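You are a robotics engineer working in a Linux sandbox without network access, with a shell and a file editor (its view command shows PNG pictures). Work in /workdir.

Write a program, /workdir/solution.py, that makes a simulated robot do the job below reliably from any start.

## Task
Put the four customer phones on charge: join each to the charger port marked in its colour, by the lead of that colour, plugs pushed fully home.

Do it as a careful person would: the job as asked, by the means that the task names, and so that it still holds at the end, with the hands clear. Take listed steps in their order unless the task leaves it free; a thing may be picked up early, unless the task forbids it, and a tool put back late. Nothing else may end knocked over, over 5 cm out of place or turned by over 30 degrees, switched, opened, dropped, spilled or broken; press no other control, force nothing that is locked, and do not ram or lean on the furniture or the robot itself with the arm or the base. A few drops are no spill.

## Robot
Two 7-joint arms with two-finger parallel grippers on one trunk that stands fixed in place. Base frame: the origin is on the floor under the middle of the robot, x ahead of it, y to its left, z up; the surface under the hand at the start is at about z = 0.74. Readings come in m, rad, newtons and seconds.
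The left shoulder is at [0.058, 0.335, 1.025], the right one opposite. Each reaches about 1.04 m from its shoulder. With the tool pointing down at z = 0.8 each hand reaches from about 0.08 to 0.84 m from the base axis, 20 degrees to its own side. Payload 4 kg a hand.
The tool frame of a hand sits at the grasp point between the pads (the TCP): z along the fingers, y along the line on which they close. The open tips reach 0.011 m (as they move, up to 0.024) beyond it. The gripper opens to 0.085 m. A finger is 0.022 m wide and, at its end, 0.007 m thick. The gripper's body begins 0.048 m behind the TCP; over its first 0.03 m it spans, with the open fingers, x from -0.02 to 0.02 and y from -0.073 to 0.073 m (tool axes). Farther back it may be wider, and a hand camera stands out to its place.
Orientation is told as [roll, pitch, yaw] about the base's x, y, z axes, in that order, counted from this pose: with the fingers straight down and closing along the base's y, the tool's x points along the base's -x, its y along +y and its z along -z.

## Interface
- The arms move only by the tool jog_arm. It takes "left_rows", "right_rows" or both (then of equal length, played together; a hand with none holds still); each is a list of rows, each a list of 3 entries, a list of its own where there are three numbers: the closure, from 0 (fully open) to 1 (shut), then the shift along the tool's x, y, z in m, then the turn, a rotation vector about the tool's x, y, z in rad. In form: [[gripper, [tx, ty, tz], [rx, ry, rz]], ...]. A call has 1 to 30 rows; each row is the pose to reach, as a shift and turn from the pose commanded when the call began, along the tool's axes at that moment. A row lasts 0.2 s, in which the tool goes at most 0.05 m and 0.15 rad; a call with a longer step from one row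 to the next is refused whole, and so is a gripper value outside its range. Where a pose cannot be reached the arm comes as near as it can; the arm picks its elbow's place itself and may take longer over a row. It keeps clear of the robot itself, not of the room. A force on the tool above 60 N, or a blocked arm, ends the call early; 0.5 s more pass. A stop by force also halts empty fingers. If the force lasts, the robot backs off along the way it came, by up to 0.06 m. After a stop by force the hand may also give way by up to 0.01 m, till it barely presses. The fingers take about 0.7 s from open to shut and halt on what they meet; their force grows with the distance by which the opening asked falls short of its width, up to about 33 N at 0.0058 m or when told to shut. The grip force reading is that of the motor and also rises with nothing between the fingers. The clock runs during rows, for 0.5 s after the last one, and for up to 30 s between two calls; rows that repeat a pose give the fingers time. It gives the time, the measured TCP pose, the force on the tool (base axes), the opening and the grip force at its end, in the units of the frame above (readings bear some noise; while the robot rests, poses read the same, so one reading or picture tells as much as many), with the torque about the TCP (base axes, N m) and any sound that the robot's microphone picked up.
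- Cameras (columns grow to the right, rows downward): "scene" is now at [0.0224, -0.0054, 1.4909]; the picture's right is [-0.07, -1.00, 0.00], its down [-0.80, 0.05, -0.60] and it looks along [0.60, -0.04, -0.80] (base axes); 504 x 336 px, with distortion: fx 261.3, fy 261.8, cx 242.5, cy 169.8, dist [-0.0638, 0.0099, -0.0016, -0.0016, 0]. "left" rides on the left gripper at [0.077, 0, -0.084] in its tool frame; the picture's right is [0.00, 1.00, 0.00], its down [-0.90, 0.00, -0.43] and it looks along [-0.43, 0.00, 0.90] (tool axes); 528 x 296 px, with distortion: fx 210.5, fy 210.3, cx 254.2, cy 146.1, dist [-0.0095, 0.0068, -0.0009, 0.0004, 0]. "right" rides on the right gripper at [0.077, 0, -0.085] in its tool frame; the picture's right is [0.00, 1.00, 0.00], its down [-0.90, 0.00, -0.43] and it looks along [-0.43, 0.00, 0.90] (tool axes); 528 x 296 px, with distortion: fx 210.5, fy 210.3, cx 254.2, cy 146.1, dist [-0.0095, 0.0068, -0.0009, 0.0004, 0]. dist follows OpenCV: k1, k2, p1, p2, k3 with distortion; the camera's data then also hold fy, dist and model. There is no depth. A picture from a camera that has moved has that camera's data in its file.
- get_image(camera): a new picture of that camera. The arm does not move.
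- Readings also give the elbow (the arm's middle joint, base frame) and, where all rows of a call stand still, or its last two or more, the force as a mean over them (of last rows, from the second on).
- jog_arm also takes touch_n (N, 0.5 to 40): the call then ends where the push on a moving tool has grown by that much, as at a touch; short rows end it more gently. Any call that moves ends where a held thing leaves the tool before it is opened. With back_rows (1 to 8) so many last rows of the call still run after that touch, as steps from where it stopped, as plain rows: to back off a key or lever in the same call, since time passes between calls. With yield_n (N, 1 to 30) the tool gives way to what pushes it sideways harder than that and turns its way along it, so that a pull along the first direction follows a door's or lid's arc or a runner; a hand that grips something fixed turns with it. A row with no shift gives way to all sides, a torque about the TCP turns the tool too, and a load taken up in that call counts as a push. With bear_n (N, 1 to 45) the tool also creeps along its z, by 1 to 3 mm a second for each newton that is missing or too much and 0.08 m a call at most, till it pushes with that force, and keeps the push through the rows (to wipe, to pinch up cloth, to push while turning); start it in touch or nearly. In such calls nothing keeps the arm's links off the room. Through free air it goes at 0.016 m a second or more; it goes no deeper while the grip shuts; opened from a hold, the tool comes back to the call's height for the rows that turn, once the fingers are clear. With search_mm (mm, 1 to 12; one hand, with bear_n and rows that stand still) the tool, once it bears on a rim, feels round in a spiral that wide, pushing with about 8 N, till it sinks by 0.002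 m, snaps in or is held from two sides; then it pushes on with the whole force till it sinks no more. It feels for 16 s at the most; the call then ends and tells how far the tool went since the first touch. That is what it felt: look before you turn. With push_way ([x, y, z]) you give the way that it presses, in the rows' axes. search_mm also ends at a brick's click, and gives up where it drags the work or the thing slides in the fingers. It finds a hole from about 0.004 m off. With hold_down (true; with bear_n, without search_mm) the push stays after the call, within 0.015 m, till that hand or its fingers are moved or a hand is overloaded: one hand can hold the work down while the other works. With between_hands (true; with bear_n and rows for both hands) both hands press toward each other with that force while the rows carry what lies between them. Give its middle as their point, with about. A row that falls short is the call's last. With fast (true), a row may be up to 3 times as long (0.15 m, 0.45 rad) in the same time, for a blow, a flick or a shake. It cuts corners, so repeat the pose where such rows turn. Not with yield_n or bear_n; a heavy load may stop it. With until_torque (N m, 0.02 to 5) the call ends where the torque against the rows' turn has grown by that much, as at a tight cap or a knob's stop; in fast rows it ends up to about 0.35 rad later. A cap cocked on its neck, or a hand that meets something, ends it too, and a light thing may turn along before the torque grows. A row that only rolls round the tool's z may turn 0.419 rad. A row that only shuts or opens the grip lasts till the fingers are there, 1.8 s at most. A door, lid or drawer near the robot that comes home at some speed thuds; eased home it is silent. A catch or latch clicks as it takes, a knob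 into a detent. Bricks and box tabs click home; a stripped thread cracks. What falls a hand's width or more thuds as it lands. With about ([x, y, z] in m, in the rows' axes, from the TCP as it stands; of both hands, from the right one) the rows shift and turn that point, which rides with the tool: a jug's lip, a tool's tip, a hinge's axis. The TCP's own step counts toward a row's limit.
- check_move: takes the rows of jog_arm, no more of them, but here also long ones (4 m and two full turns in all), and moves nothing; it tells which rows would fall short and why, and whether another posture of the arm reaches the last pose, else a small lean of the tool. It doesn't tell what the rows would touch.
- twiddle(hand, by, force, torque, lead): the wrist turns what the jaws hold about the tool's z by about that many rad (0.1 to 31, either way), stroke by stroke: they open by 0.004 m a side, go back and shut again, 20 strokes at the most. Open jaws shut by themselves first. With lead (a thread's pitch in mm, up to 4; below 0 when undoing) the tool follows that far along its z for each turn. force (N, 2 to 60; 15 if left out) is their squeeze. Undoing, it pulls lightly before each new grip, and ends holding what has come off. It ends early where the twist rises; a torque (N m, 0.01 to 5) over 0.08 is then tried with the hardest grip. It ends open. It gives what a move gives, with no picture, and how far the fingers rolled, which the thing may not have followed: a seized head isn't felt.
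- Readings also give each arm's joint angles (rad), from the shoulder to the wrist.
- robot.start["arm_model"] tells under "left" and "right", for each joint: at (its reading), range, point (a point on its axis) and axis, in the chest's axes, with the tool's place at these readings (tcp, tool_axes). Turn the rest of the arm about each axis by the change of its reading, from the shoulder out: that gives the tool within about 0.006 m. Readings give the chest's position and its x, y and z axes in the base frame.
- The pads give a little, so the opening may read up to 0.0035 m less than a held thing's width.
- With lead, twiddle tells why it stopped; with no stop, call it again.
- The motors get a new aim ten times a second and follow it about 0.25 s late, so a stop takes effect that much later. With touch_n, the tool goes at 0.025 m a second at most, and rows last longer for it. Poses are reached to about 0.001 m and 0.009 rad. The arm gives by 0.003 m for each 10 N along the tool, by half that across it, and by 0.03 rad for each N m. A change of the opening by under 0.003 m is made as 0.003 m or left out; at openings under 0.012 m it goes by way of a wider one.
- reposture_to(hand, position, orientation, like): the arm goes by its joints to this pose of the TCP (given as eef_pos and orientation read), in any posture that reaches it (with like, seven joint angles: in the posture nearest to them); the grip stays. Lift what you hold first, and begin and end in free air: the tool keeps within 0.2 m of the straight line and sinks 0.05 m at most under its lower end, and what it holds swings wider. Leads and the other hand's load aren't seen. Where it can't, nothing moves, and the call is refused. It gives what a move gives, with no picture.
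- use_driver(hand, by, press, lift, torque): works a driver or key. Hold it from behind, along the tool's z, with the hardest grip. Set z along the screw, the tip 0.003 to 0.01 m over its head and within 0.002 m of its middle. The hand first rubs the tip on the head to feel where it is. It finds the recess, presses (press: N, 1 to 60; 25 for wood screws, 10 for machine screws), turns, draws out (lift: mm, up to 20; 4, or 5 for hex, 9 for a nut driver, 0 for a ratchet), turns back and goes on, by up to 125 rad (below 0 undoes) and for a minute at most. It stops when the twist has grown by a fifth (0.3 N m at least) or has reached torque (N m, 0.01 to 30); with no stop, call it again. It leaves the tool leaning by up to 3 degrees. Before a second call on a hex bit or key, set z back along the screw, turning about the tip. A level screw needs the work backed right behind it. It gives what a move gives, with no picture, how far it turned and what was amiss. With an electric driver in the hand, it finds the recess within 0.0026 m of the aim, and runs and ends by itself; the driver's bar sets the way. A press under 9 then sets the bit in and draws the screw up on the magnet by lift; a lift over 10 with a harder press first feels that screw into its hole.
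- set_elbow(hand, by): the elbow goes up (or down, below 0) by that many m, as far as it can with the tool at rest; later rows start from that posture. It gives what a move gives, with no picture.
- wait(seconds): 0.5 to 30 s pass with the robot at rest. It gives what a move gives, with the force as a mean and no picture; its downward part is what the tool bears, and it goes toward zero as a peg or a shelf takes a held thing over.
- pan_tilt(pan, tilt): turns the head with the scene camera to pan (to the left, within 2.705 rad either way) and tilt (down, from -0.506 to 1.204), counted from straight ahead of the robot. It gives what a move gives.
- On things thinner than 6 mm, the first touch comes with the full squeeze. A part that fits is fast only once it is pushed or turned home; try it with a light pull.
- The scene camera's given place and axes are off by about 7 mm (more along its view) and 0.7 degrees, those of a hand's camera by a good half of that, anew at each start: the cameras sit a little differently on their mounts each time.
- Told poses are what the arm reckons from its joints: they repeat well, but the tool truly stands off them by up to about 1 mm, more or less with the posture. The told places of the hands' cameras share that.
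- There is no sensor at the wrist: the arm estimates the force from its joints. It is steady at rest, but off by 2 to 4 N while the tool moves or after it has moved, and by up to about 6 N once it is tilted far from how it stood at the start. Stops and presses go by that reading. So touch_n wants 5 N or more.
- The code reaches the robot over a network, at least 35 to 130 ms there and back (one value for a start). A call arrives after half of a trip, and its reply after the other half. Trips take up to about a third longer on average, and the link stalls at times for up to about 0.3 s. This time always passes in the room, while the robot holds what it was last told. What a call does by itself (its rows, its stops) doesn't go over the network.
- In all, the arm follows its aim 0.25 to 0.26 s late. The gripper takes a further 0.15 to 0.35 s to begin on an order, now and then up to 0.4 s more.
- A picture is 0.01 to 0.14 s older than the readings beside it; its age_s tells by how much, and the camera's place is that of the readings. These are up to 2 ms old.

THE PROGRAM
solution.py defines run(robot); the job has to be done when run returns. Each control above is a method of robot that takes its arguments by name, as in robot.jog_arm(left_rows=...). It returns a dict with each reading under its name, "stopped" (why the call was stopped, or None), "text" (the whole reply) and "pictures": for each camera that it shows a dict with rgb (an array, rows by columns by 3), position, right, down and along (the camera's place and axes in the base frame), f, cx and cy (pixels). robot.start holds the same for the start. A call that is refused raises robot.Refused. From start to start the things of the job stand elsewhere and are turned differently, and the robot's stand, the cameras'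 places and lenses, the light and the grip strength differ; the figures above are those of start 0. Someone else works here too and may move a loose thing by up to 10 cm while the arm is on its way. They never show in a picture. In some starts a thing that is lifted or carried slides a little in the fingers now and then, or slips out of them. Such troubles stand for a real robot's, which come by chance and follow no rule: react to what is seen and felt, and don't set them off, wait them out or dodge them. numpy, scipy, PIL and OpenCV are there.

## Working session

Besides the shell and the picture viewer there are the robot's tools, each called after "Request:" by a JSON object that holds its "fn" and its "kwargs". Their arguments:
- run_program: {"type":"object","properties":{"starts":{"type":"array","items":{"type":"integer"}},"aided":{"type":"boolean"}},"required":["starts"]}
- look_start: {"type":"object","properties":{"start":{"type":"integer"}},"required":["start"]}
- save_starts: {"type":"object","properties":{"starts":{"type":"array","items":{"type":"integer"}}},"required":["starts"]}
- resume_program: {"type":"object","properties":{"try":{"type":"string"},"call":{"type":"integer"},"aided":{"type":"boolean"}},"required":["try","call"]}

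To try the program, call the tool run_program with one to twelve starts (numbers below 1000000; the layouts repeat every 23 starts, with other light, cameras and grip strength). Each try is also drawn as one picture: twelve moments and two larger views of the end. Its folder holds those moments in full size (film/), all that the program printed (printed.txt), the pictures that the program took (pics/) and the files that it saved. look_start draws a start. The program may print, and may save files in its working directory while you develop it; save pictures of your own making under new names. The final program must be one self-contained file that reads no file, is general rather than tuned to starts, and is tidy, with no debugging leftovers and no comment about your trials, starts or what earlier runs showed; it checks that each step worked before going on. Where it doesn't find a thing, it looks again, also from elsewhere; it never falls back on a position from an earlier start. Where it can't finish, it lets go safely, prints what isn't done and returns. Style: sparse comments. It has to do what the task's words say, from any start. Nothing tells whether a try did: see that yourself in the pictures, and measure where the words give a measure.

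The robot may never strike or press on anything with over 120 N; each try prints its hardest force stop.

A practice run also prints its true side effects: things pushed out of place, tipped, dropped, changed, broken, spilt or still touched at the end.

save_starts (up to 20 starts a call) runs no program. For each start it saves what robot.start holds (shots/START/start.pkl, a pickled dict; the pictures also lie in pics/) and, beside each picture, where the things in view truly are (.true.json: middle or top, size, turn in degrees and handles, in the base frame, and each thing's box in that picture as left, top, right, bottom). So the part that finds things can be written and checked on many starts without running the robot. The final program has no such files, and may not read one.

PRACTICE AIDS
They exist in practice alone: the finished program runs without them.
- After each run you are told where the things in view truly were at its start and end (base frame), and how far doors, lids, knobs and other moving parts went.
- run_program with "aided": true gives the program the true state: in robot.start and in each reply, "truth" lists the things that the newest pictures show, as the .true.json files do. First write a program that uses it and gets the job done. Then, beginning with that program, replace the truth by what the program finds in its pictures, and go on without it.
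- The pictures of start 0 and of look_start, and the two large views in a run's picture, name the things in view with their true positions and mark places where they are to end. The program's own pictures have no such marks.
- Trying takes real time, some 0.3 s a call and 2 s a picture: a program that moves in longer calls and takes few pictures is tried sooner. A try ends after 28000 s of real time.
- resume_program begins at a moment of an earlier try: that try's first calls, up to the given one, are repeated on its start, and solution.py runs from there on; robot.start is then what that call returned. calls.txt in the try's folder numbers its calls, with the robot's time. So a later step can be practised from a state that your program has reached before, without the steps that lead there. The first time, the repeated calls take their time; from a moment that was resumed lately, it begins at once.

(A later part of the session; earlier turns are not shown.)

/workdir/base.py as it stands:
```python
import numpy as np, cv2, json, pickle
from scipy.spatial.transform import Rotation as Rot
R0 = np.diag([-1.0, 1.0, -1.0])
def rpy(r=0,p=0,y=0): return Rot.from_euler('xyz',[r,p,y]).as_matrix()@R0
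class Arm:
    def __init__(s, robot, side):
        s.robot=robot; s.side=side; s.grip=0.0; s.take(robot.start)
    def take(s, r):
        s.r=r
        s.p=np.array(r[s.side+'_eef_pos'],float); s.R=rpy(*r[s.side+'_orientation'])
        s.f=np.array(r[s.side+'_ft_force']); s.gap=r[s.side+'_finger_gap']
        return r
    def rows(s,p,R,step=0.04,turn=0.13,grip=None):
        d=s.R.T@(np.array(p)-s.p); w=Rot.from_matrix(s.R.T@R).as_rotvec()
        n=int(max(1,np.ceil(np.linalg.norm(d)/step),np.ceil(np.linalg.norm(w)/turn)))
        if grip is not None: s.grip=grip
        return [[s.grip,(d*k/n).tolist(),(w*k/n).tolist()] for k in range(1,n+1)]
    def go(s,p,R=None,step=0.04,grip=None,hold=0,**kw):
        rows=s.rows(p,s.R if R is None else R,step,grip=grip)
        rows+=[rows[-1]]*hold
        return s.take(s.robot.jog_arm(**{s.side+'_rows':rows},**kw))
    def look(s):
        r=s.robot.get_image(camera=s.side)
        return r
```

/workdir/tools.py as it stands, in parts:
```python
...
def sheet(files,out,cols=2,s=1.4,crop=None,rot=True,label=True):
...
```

```bash
cd /workdir; d=$(ls -d runs/* | tail -1); head -12 $d/printed.txt|cut -c1-500;  python3 -c "
from tools import *
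f=sorted(glob.glob('$d/pics/*scene.png'))[1:]
print(len(f))
sheet(f,'v/a.png',6,1.6,crop=(200,50,360,240))
"
```

```text
dict_keys(['stopped', 'text', 'every row is in reach', 'truth', 'pictures']) every row is in reach
dict_keys(['stopped', 'text', 'right hand would fall short', 'truth', 'pictures']) right hand would fall short: row 1 (row 1: joint 7 at its end (1 is at the shoulder); short by 0.066 m and 0.367 rad; another posture of the arm reaches the last pose)
dict_keys(['stopped', 'text', 'right hand would fall short', 'truth', 'pictures']) right hand would fall short: row 1 (row 1: joint 4 at its end (1 is at the shoulder); short by 0.139 m and 0.07 rad; no clear posture reaches the last pose from here)
dict_keys(['stopped', 'text', 'every row is in reach', 'truth', 'pictures']) every row is in reach
pitch 0 d 0 0
 hang [ 0.62  -0.2    1.099] ([0.528, -0.19, 0.793], 186.0, 7, [0.77, 0.817]) ([0.629, -0.2, 1.076], 0.0, 90, [1.072, 1.081])
 half [ 0.621 -0.2    0.93 ] ([0.53, -0.197, 0.751], 253.0, 64, [0.737, 0.766]) ([0.629, -0.199, 0.908], 0.0, 90, [0.903, 0.912])
 end [ 0.636 -0.201  0.781] ([0.559, -0.253, 0.744], -39.0, 90, [0.74, 0.749]) ([0.644, -0.199, 0.758], 0.0, 90, [0.753, 0.762])
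pitch 0 d -0.06 0
 end [ 0.635 -0.201  0.779] ([0.537, -0.248, 0.744], -56.0, 90, [0.74, 0.749]) ([0.644, -0.2, 0.757], 0.0, 91, [0.752, 0.761])
pitch 0 d -0.12 0
 end [ 0.634 -0.2    0.78 ] ([0.476, -0.237, 0.744], -90.0, 90, [0.74, 0.749]) ([0.643, -0.199, 0.757], 0.0, 90, [0.752, 0.761])
18
```

View /workdir/v/a.png

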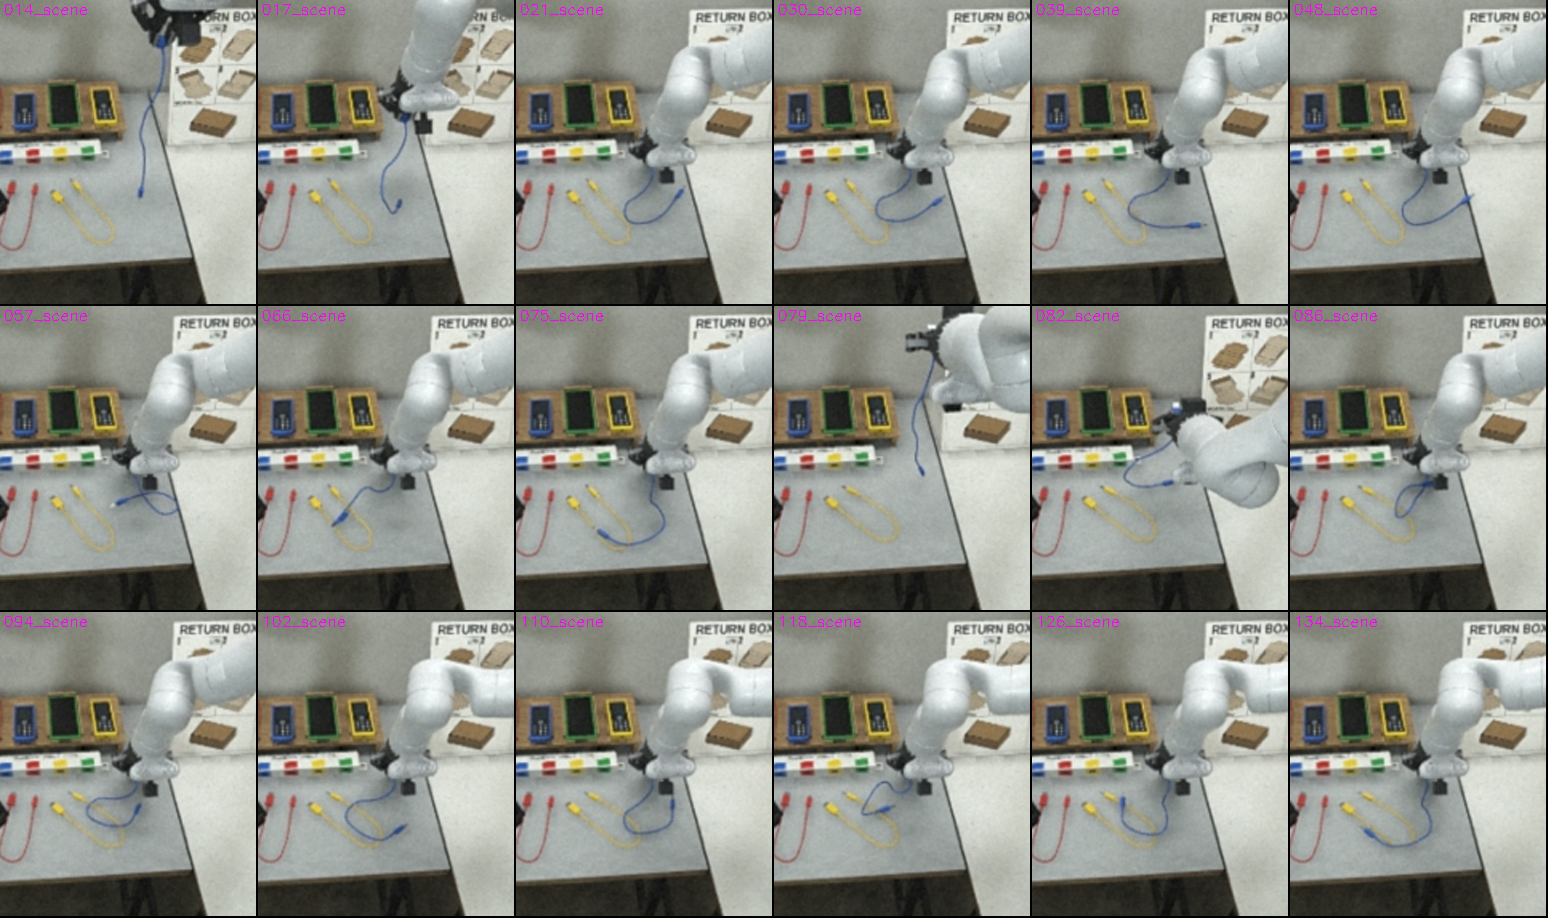

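```bash
cd /workdir; cat > e9.py <<'E'
np.set_printoptions(precision=4,suppress=True)
T=-0.35
def run(robot):
    A={s:Arm(robot,s) for s in ('left','right')}
    seen={}
    def note(r):
        for t in r['truth']: seen[t['name']]=t
    note(robot.start)
    def show(n):
        t=seen.get(n,None); return str((t['centre'],t['yaw']+90,t['tilt'],t['foot_top_z'])) if t else '-'
    def heard(r): return ' '.join(l for l in r['text'].split('\n') if not l.startswith(('left_','right_','right j','left j','chest','head p','time')))
    a=A['right']; b=A['left']
    b.go([0.42,0.38,0.97],rpy(0,-0.2,0))
    def grip(g): a.grip=g; return a.take(robot.jog_arm(right_rows=[[g,[0,0,0],[0,0,0]]]))
    def pick(N,flip=0):
        t=seen[N]
        cen=np.array(t['centre']); yaw=np.radians(t['yaw']+90+flip); ex=np.array([np.cos(yaw),np.sin(yaw),0]); R=rpy(0,T,yaw)
        p=cen-ex*(0.024*np.sin(-T)); p[2]=0.7668+0.0005
        a.go(p+[0,0,0.08],R,grip=0.66); note(a.look())
        a.go(p+[0,0,0.01],R); a.go(p,R,hold=1); grip(1.0); note(a.look()); print('picked',show(N),a.gap)
        off=a.R.T@(np.array(seen[N]['centre'])-a.p); off[1]=0
        return off
    N='blue wide plug'
    pick('blue pin plug'); R=rpy(0,T,0)
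    a.go([a.p[0],a.p[1],1.10],R,step=0.025)
    a.go([.6,-.25,1.10],step=0.02,hold=3); a.go([.6,-.25,.93],step=0.015); a.go([.6,-.12,.80],step=.015); a.go([.6,-.12,.77],step=.015); grip(.66)
    a.go([.6,-.2,.9]); note(a.look()); print(show(N))
    y=(seen[N]['yaw']+90+180)%360-180
    off=pick(N,180 if y<-130 or y>50 else 0)
    a.go(a.p+[0,0,.08]); q=np.array([.658,.094,.759])-R@off
    a.go(q+[-.06,0,.08],R,step=.02); a.go(q+[-.03,0,0],R,hold=1); a.go(q+[-.026,0,0],R,hold=1); note(a.look()); print(show(N))
    r=a.take(robot.jog_arm(right_rows=[[1.0,[0,0,0],[0,0,0]]]*2,bear_n=10,push_way=(a.R.T@[1,0,0]).tolist(),search_mm=3)); print('in',(a.p-q)*1000,a.f,heard(r))
    note(a.look()); print(show(N))
    grip(0.7); note(a.look()); print('released',show(N))
    a.go(a.p+[-0.026,0,0.001],step=.01,hold=1); grip(1-.0075/.085); print(a.gap); note(a.look()); print(show(N))
    r=a.take(robot.jog_arm(right_rows=[[a.grip,[0,0,0],[0,0,0]]]*15,bear_n=35,push_way=(a.R.T@[1,0,0]).tolist())); print('in',(a.p-q)*1000,a.f,heard(r))
    note(a.look()); print(show(N))
    a.go(a.p+[-0.005,0,0]); grip(.7); a.go(a.p+[0,0,0.03]); note(a.look()); print(show(N))
E
cat base.py e9.py > solution.py
```

```text
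(no output)
```

Request:
{"fn": "run_program", "kwargs": {"starts": [0], "aided": true}}

```text
start 0: the program ran to its end; ended at 67 s after 39 calls; force stops 0; side effects: none; picture: runs/014_start0/film.png
truly, at the start (base frame, m): green charging lead middle [0.564, 0.187, 0.742]; green wide plug middle [0.633, 0.25, 0.744], turned -64.0 degrees; green small plug middle [0.657, 0.203, 0.743], turned -64.0 degrees; red charging lead middle [0.502, 0.071, 0.742]; red wide plug middle [0.594, 0.081, 0.744], turned -100.0 degrees; red small plug middle [0.586, 0.03, 0.743], turned -100.0 degrees; yellow charging lead middle [0.5, -0.087, 0.742]; yellow wide plug middle [0.563, -0.018, 0.744], turned -59.0 degrees; yellow pin plug middle [0.593, -0.061, 0.744], turned -59.0 degrees; blue charging lead middle [0.494, -0.177, 0.742]; blue wide plug middle [0.588, -0.177, 0.744], turned -106.0 degrees; blue pin plug middle [0.577, -0.228, 0.744], turned -106.0 degrees; inner frame middle [0.485, 0.392, 0.759], turned -90.0 degrees; teal battery middle [0.569, 0.392, 0.758], turned -90.0 degrees; frame rest middle [0.569, 0.392, 0.75], turned -90.0 degrees; rose gold cover middle [0.651, 0.392, 0.759], turned -90.0 degrees
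truly, at the end (base frame, m): green charging lead middle [0.564, 0.187, 0.742]; green wide plug middle [0.633, 0.25, 0.744], turned -64.0 degrees; green small plug middle [0.657, 0.203, 0.743], turned -64.0 degrees; red charging lead middle [0.502, 0.071, 0.742]; red wide plug middle [0.594, 0.081, 0.744], turned -100.0 degrees; red small plug middle [0.586, 0.03, 0.743], turned -100.0 degrees; yellow charging lead middle [0.499, -0.083, 0.742]; yellow wide plug middle [0.563, -0.018, 0.744], turned -59.0 degrees; yellow pin plug middle [0.587, -0.045, 0.744], turned -55.0 degrees; blue charging lead middle [0.573, 0.031, 0.763]; blue wide plug middle [0.641, 0.094, 0.757], turned -88.0 degrees; blue pin plug middle [0.584, -0.074, 0.746], turned 177.0 degrees; blue customer phone middle [0.781, 0.047, 0.797], turned -90.0 degrees; red customer phone middle [0.796, 0.141, 0.795], turned -90.0 degrees; green customer phone middle [0.799, -0.047, 0.795], turned -90.0 degrees; inner frame middle [0.485, 0.392, 0.759], turned -90.0 degrees
picked ([0.577, -0.227, 0.745], -16.0, 90, [0.74, 0.749]) 0.0088
([0.519, -0.22, 0.744], 267.0, 90, [0.74, 0.748])
picked ([0.518, -0.22, 0.744], 268.0, 90, [0.74, 0.749]) 0.016
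([0.631, 0.094, 0.759], 0.0, 90, [0.754, 0.763])
in [-13.4203  -0.8     -0.2325] [-7.3 -4.8 -6.7] the right tool went since the first touch: [0.004, -0.0015, -0.0001]
([0.642, 0.094, 0.759], 0.0, 89, [0.754, 0.764])
released ([0.642, 0.094, 0.759], 0.0, 89, [0.755, 0.764])
0.0077
([0.642, 0.094, 0.759], 0.0, 89, [0.755, 0.764])
in [-6.9203  7.      6.2675] [-35.4  -7.8  12.3] 
([0.642, 0.094, 0.757], 1.0, 94, [0.752, 0.763])
([0.641, 0.094, 0.757], 2.0, 95, [0.751, 0.763])
```

```bash
cd /workdir; d=$(ls -d runs/* | tail -1); python3 -c "
from tools import *
f=sorted(glob.glob('$d/pics/*right.png'))[1:]
print(len(f))
sheet(f[3:],'v/a.png',4,3,crop=(190,120,320,290))
"
```

```text
11
```

View /workdir/v/a.png

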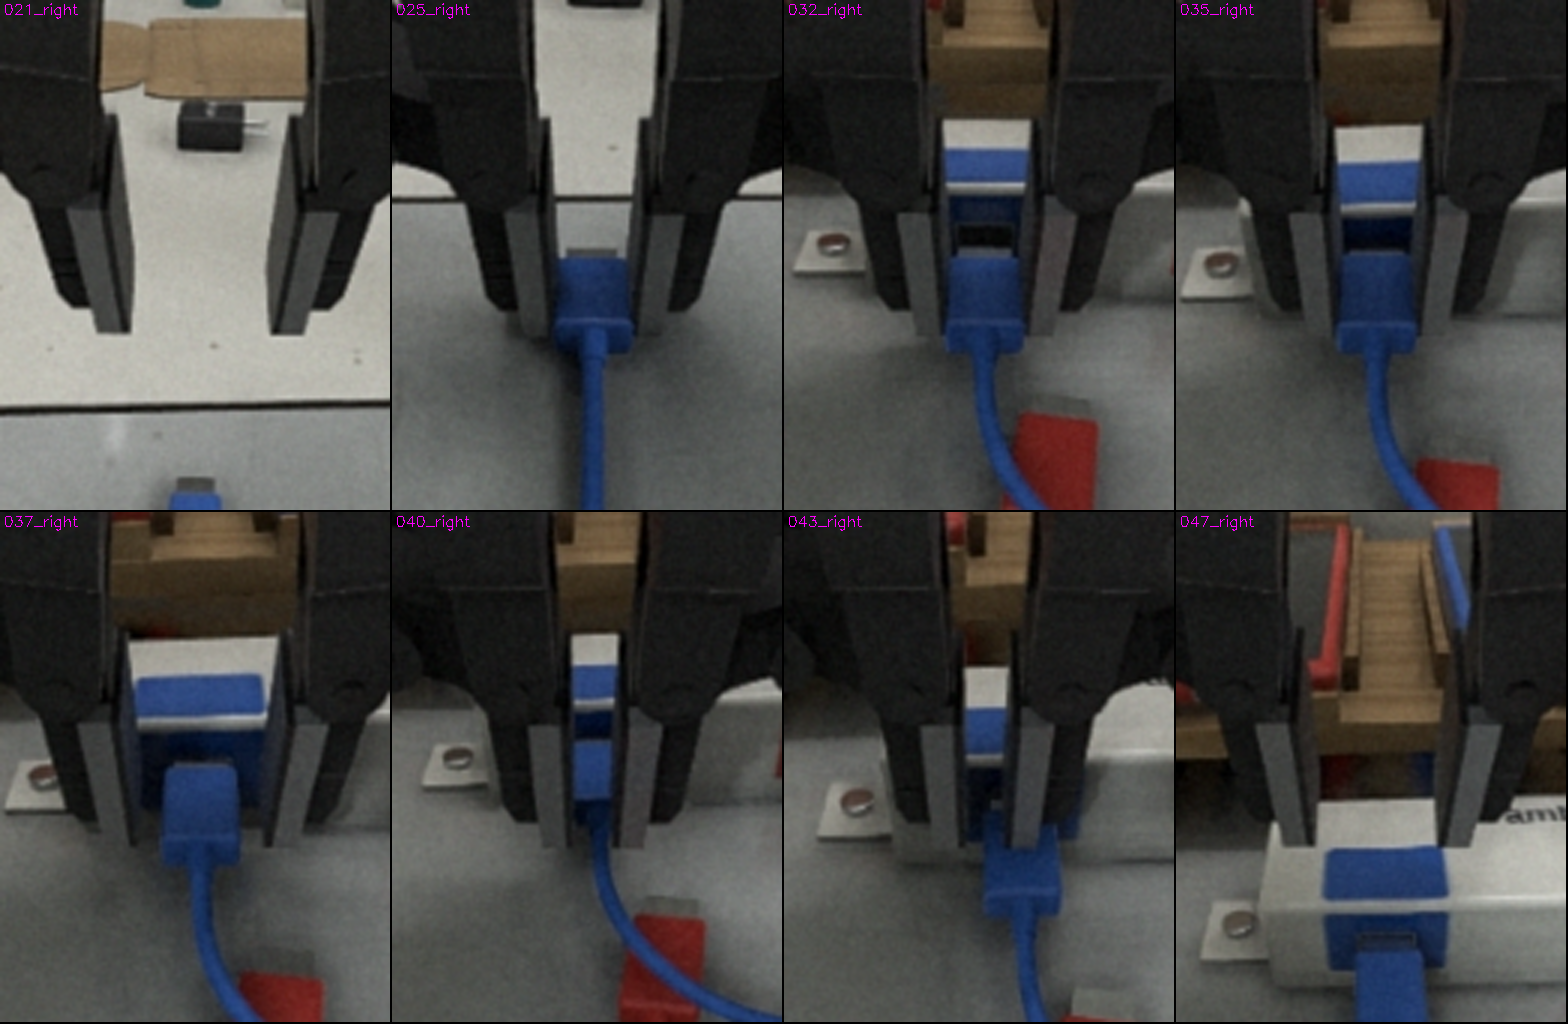

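```bash
cd /workdir; python3 - <<'E'
s=open('e9.py').read()
i=s.index("    a.go([a.p[0],a.p[1],1.10]"); j=s.index("    a.go(a.p+[0,0,.08]); q=")
s=s[:i]+'''    a.go(a.p+[-.02,0,.15],R,step=0.025)
    a.go([.56,.1,a.p[2]],step=0.02); a.go([.56,.1,.775],step=.015); grip(.66)
    a.go([.56,.1,.9]); a.go([.62,-.1,.9]); note(a.look()); print(show(N))
    y=(seen[N]['yaw']+90+180)%360-180
    print('flipped',y>0)
    off=pick(N,180 if y>0 else 0)
'''+s[j:]
s=s.replace("q=np.array([.658,.094,.759])","q=np.array([.658,-.094,.759])")
i=s.index("    a.go(a.p+[-0.026,0,0.001]")
s=s[:i]+'''    a.go(a.p+[-0.026,0,0.0],step=.01); a.go(a.p+[0.0,0,-0.010],rpy(0,-.1,0),step=.01,hold=1); grip(1-.0075/.085); print(a.gap); note(a.look()); print(show(N))
    r=a.take(robot.jog_arm(right_rows=[[a.grip,[0,0,0],[0,0,0]]]*15,bear_n=35,push_way=(a.R.T@[1,0,0]).tolist())); print('in',(a.p-q)*1000,a.f,heard(r))
    note(a.look()); print(show(N))
    a.go(a.p+[-0.005,0,0]); grip(.7); a.go(a.p+[0,0,0.03]); note(a.look()); print(show(N))
'''
open('e9.py','w').write(s)
E
cat base.py e9.py > solution.py
```

```text
(no output)
```

Request:
{"fn": "run_program", "kwargs": {"starts": [0], "aided": true}}

```text
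start 0: the program ran to its end; ended at 51 s after 39 calls; force stops 0; side effects: none; picture: runs/015_start0/film.png
truly, at the start (base frame, m): green charging lead middle [0.564, 0.187, 0.742]; green wide plug middle [0.633, 0.25, 0.744], turned -64.0 degrees; green small plug middle [0.657, 0.203, 0.743], turned -64.0 degrees; red charging lead middle [0.502, 0.071, 0.742]; red wide plug middle [0.594, 0.081, 0.744], turned -100.0 degrees; red small plug middle [0.586, 0.03, 0.743], turned -100.0 degrees; yellow charging lead middle [0.5, -0.087, 0.742]; yellow wide plug middle [0.563, -0.018, 0.744], turned -59.0 degrees; yellow pin plug middle [0.593, -0.061, 0.744], turned -59.0 degrees; blue charging lead middle [0.494, -0.177, 0.742]; blue wide plug middle [0.588, -0.177, 0.744], turned -106.0 degrees; blue pin plug middle [0.577, -0.228, 0.744], turned -106.0 degrees; inner frame middle [0.485, 0.392, 0.759], turned -90.0 degrees; teal battery middle [0.569, 0.392, 0.758], turned -90.0 degrees; frame rest middle [0.569, 0.392, 0.75], turned -90.0 degrees; rose gold cover middle [0.651, 0.392, 0.759], turned -90.0 degrees
truly, at the end (base frame, m): green charging lead middle [0.564, 0.187, 0.742]; green wide plug middle [0.633, 0.25, 0.744], turned -64.0 degrees; green small plug middle [0.657, 0.203, 0.743], turned -64.0 degrees; red charging lead middle [0.502, 0.071, 0.742]; red wide plug middle [0.594, 0.081, 0.744], turned -99.0 degrees; red small plug middle [0.586, 0.03, 0.743], turned -100.0 degrees; yellow charging lead middle [0.5, -0.087, 0.742]; yellow wide plug middle [0.563, -0.018, 0.744], turned -59.0 degrees; yellow pin plug middle [0.59, -0.056, 0.744], turned -52.0 degrees; blue charging lead middle [0.541, -0.026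, 0.75]; blue wide plug middle [0.646, -0.094, 0.758], turned 90.0 degrees; blue pin plug middle [0.559, 0.112, 0.745], turned 165.0 degrees; yellow customer phone middle [0.783, -0.141, 0.798], turned -90.0 degrees; green customer phone middle [0.799, -0.047, 0.795], turned -90.0 degrees; blue customer phone middle [0.781, 0.047, 0.797], turned -90.0 degrees; inner frame middle [0.485, 0.392, 0.759], turned -90.0 degrees
picked ([0.577, -0.227, 0.745], -16.0, 90, [0.74, 0.749]) 0.0088
([0.574, -0.092, 0.746], 135.0, 85, [0.739, 0.752])
flipped True
picked ([0.574, -0.092, 0.745], 136.0, 85, [0.739, 0.752]) 0.016
([0.632, -0.094, 0.76], 181.0, 85, [0.754, 0.766])
in [-15.283    0.       0.6231] [-0.8  0.7  0.2] the right tool went since the first touch: [0.0025, 0.0005, 0.0006] stopped in row 2 (right hand): it sank and bears again, or is held from two sides; the commanded pose is now the measured one
([0.642, -0.094, 0.761], 180.0, 86, [0.755, 0.766])
released ([0.642, -0.094, 0.76], 180.0, 86, [0.755, 0.766])
0.008
([0.642, -0.094, 0.76], 180.0, 86, [0.755, 0.766])
in [-27.683    0.3    -14.6769] [-35.2  -7.7   7.3] heard: snap
([0.646, -0.094, 0.758], 180.0, 94, [0.752, 0.764])
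([0.646, -0.094, 0.758], 180.0, 93, [0.753, 0.763])
```

```bash
cd /workdir; ls; cat base.py; cat tools.py; ls runs | tail -20
```

```text
base.py
e1.py
e2.py
e3.py
e4.py
e5.py
e6.py
e7.py
e8.py
e9.py
pics
runs
shots
solution.py
start0
tools.py
v
import numpy as np, cv2, json, pickle
from scipy.spatial.transform import Rotation as Rot
R0 = np.diag([-1.0, 1.0, -1.0])
def rpy(r=0,p=0,y=0): return Rot.from_euler('xyz',[r,p,y]).as_matrix()@R0
class Arm:
    def __init__(s, robot, side):
        s.robot=robot; s.side=side; s.grip=0.0; s.take(robot.start)
    def take(s, r):
        s.r=r
        s.p=np.array(r[s.side+'_eef_pos'],float); s.R=rpy(*r[s.side+'_orientation'])
        s.f=np.array(r[s.side+'_ft_force']); s.gap=r[s.side+'_finger_gap']
        return r
    def rows(s,p,R,step=0.04,turn=0.13,grip=None):
        d=s.R.T@(np.array(p)-s.p); w=Rot.from_matrix(s.R.T@R).as_rotvec()
        n=int(max(1,np.ceil(np.linalg.norm(d)/step),np.ceil(np.linalg.norm(w)/turn)))
        if grip is not None: s.grip=grip
        return [[s.grip,(d*k/n).tolist(),(w*k/n).tolist()] for k in range(1,n+1)]
    def go(s,p,R=None,step=0.04,grip=None,hold=0,**kw):
        rows=s.rows(p,s.R if R is None else R,step,grip=grip)
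        rows+=[rows[-1]]*hold
        return s.take(s.robot.jog_arm(**{s.side+'_rows':rows},**kw))
    def look(s):
        r=s.robot.get_image(camera=s.side)
        return r
import cv2, numpy as np, pickle, json, glob
def up(im, s, interp=cv2.INTER_CUBIC): return cv2.resize(im,None,fx=s,fy=s,interpolation=interp)
def sheet(files,out,cols=2,s=1.4,crop=None,rot=True,label=True):
    ims=[]
    for f in files:
        im=cv2.imread(f) if isinstance(f,str) else f
        if crop: im=im[crop[1]:crop[3],crop[0]:crop[2]]
        if rot and not(isinstance(f,str) and 'scene' in f): im=im[::-1,::-1]
        im=up(np.ascontiguousarray(im),s)
        if label and isinstance(f,str): cv2.putText(im,f.split('/')[-1][:-4],(3,14),0,0.5,(255,0,255),1)
        ims.append(im)
    h=max(i.shape[0] for i in ims); w=max(i.shape[1] for i in ims)
    ims=[cv2.copyMakeBorder(i,0,h-i.shape[0]+2,0,w-i.shape[1]+2,0) for i in ims]
    while len(ims)%cols: ims.append(ims[0]*0)
    cv2.imwrite(out,np.vstack([np.hstack(ims[i:i+cols]) for i in range(0,len(ims),cols)]))
class Cam:
    def __init__(s,d):
        s.p=np.array(d['position'],float); s.R=np.array([d['right'],d['down'],d['along']],float).T
        u,_,vt=np.linalg.svd(s.R); s.R=u@vt
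        s.K=np.array([[d['f'],0,d['cx']],[0,d.get('fy',d['f']),d['cy']],[0,0,1.]]); s.D=np.array(d.get('dist',[0]*5),float)
        s.rgb=d.get('rgb')
    def ray(s,uv):
        uv=np.asarray(uv,float); n=cv2.undistortPoints(uv.reshape(-1,1,2),s.K,s.D).reshape(-1,2)
        d=np.c_[n,np.ones(len(n))]@s.R.T; d/=np.linalg.norm(d,axis=1)[:,None]
        return d.reshape(uv.shape[:-1]+(3,))
    def pix(s,P):
        P=np.asarray(P,float); q=(P.reshape(-1,3)-s.p)@s.R
        return cv2.projectPoints(q,np.zeros(3),np.zeros(3),s.K,s.D)[0].reshape(P.shape[:-1]+(2,))
    def onz(s,uv,z):
        d=s.ray(uv); return s.p+d*((z-s.p[2])/d[...,2])[...,None]
def load(f):
    d=json.load(open(f[:-4]+'.json')); d['rgb']=cv2.imread(f)[:,:,::-1].copy(); return d
def tri(cams,uvs):
    A=np.zeros((3,3));b=np.zeros(3)
    for c,uv in zip(cams,uvs):
        d=c.ray(uv);M=np.eye(3)-np.outer(d,d);A+=M;b+=M@c.p
    P=np.linalg.solve(A,b)
    return P,[np.round(c.pix(P)-uv,1) for c,uv in zip(cams,uvs)]
def ortho(c,o,ex,ey,nx,ny,res):
    i,j=np.meshgrid(np.arange(nx),np.arange(ny))
    P=np.array(o)+i[...,None]*res*np.array(ex)+j[...,None]*res*np.array(ey)
    uv=c.pix(P).astype(np.float32)
    return cv2.remap(c.rgb,uv[...,0],uv[...,1],cv2.INTER_CUBIC)
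002_start1
004_start0
005_start0
006_start0
007_start0
008_start0
009_start0
010_start0
011_start0
012_start0
013_start0
014_start0
015_start0
```

View /workdir/start0/pics/000_scene.png

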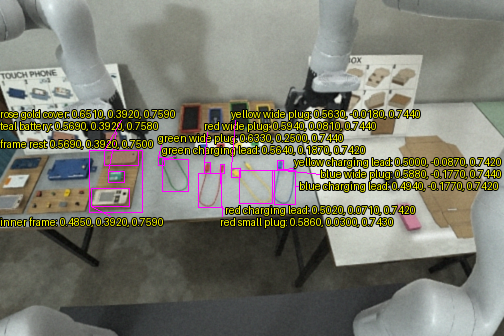

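```bash
cd /workdir; ls runs/004_start0/pics | head -60; cat e2.py | head -60; ls v | head -100; cat shots/0/pics/000_scene.true.json | head -80
```

```text
000_left.json
000_left.png
000_right.json
000_right.png
000_scene.json
000_scene.png
002_right.json
002_right.png
004_right.json
004_right.png
006_right.json
006_right.png
009_right.json
009_right.png
011_right.json
011_right.png
013_right.json
013_right.png
016_right.json
016_right.png
019_right.json
019_right.png
021_right.json
021_right.png
024_right.json
024_right.png
026_right.json
026_right.png
029_right.json
029_right.png
032_right.json
032_right.png
035_right.json
035_right.png
038_right.json
038_right.png
np.set_printoptions(precision=4,suppress=True)
def run(robot):
    a=Arm(robot,'right'); b=Arm(robot,'left')
    def rep(tag,r):
        extra={k:v for k,v in r.items() if not k.startswith(('left','right','chest','head','text','pictures','truth','time'))and v is not None}
        print(tag,'t%.1f'%r['time_s'],a.p,np.array(r['right_orientation']),'F',a.f,'gap',a.gap,r['right_grasp_force'],extra)
    def tr(names):
        r=a.look()
        for t in r['truth']:
            if any(n in t['name'] for n in names): print('   ',t['name'],t['centre'],t.get('yaw'),t.get('tilt'),t.get('foot_top_z'))
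    T=-0.35
    a.go([0.55,0.0,0.85],rpy(),grip=0.66)
    rep('pre',a.go([0.52,-0.01,0.775],rpy(),hold=2))
    rep('touch0',a.go([0.52,-0.01,0.755],step=0.002,touch_n=6)); print(a.r['text'][-300:])
    rep('w',a.take(robot.wait(seconds=0.5)))
    a.go([0.52,-0.01,0.80]);a.go([0.52,-0.01,0.775],rpy(0,T,0),hold=2)
    rep('touchT',a.go([0.52,-0.01,0.755],step=0.002,touch_n=6))
    rep('w',a.take(robot.wait(seconds=0.5)))
    zt=a.p[2]
    a.go(a.p+[0,0,0.04])
    yaw=np.radians(-10); ex=np.array([np.cos(yaw),np.sin(yaw),0]); R=rpy(0,T,yaw)
    c=np.array([0.594,0.081,0.744])+ex*0.002   # body centre
    p=c-ex*(0.002+0.024*np.sin(-T)); p[2]=zt+0.001
    a.go(p+[0,0,0.04],R,hold=1); tr(['red'])
    a.go(p+[0,0,0.01],R); rep('at',a.go(p,R,hold=2)); tr(['red'])
    rep('shut',a.take(robot.jog_arm(right_rows=[[1.0,[0,0,0],[0,0,0]]]))); a.grip=1.0; tr(['red'])
    off=a.R.T@(c+ex*0.025-a.p); print('tip in tool',off)
    rep('lift',a.go(a.p+[-0.01,0,0.03],step=0.01,hold=1)); tr(['red'])
    R=rpy(0,T,0); port=np.array([0.6584,0.0309,0.7605])
    q=port-R@off
    a.go(q+[-0.01,0,0.01],R,step=0.02)
    a.go(q+[-0.005,0,0],R,hold=2); rep('front',a.go(q+[-0.005,0,0],R,hold=2)); tr(['red'])
    for k in range(14):
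        d=a.R.T@np.array([0.002,0,0])
        rep('in%d'%k,a.take(robot.jog_arm(right_rows=[[1.0,d.tolist(),[0,0,0]]]*3)))
        if k%3==2: tr(['red wide'])
        if a.f[0]<-35 or a.f[0]>35: break
    tr(['red'])
    d=a.R.T@np.array([-0.003,0,0])
    rep('ease',a.take(robot.jog_arm(right_rows=[[1.0,d.tolist(),[0,0,0]]]*3)))
    rep('open',a.take(robot.jog_arm(right_rows=[[0.66,[0,0,0],[0,0,0]]]))); a.grip=0.66
    a.go(a.p+[-0.01,0,0.05]); tr(['red'])
    a.go([0.55,-0.2,0.95]); robot.get_image(camera='scene')
a.png
b.png
{"time_s": 0.0, "things": [{"name": "green charging lead", "centre": [0.564, 0.187, 0.742], "corners": [[0.507, 0.182, 0.742], [0.521, 0.15, 0.742], [0.642, 0.196, 0.743], [0.616, 0.241, 0.744]], "top_z": 0.744, "box": [162, 159, 188, 191]}, {"name": "green wide plug", "centre": [0.633, 0.25, 0.744], "size": [0.016, 0.008, 0.043], "yaw": -64.0, "tilt": 90, "foot_top_z": [0.74, 0.748], "box": [158, 157, 164, 165]}, {"name": "green small plug", "centre": [0.657, 0.203, 0.743], "size": [0.012, 0.007, 0.036], "yaw": -64.0, "tilt": 90, "foot_top_z": [0.74, 0.747]}, {"name": "red charging lead", "centre": [0.502, 0.071, 0.742], "corners": [[0.444, 0.066, 0.742], [0.57, 0.033, 0.743], [0.575, 0.085, 0.744], [0.456, 0.102, 0.742]], "top_z": 0.744, "box": [198, 173, 221, 207]}, {"name": "red wide plug", "centre": [0.594, 0.081, 0.744], "size": [0.016, 0.008, 0.043], "yaw": -100.0, "tilt": 90, "foot_top_z": [0.74, 0.748], "box": [204, 162, 210, 173]}, {"name": "red small plug", "centre": [0.586, 0.03, 0.743], "size": [0.012, 0.007, 0.036], "yaw": -100.0, "tilt": 90, "foot_top_z": [0.74, 0.747], "box": [220, 164, 224, 173]}, {"name": "yellow charging lead", "centre": [0.5, -0.087, 0.742], "corners": [[0.444, -0.099, 0.742], [0.462, -0.128, 0.742], [0.575, -0.072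, 0.744], [0.546, -0.028, 0.744]], "top_z": 0.744, "box": [239, 170, 272, 203]}, {"name": "yellow wide plug", "centre": [0.563, -0.018, 0.744], "size": [0.016, 0.008, 0.043], "yaw": -59.0, "tilt": 90, "foot_top_z": [0.74, 0.748], "box": [231, 168, 240, 177]}, {"name": "yellow pin plug", "centre": [0.593, -0.061, 0.744], "size": [0.009, 0.009, 0.046], "yaw": -59.0, "tilt": 90, "foot_top_z": [0.74, 0.749]}, {"name": "blue charging lead", "centre": [0.494, -0.177, 0.742], "corners": [[0.438, -0.177, 0.742], [0.557, -0.222, 0.744], [0.569, -0.171, 0.744], [0.456, -0.14, 0.742]], "top_z": 0.744, "box": [274, 170, 295, 204]}, {"name": "blue wide plug", "centre": [0.588, -0.177, 0.744], "size": [0.016, 0.008, 0.043], "yaw": -106.0, "tilt": 90, "foot_top_z": [0.74, 0.748], "box": [277, 160, 283, 170]}, {"name": "blue pin plug", "centre": [0.577, -0.228, 0.744], "size": [0.009, 0.009, 0.046], "yaw": -106.0, "tilt": 90, "foot_top_z": [0.74, 0.749]}, {"name": "inner frame", "centre": [0.485, 0.392, 0.759], "size": [0.112, 0.058, 0.007], "yaw": -90.0, "tilt": 0, "foot_top_z": [0.756, 0.763], "box": [91, 188, 129, 206]}, {"name": "teal battery", "centre": [0.569, 0.392, 0.758], "size": [0.049, 0.038, 0.005], "yaw": -90.0, "tilt": 0, "foot_top_z": [0.756, 0.761], "box": [108, 171, 124, 182]}, {"name": "frame rest", "centre": [0.569, 0.392, 0.75], "size": [0.132, 0.244, 0.02], "yaw": -90.0, "tilt": 0, "foot_top_z": [0.74, 0.76], "box": [89, 150, 142, 212]}, {"name": "rose gold cover", "centre": [0.651, 0.392, 0.759], "size": [0.112, 0.058, 0.005], "yaw": -90.0, "tilt": 0, "foot_top_z": [0.756, 0.761], "box": [104, 150, 138, 165]}]}
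```

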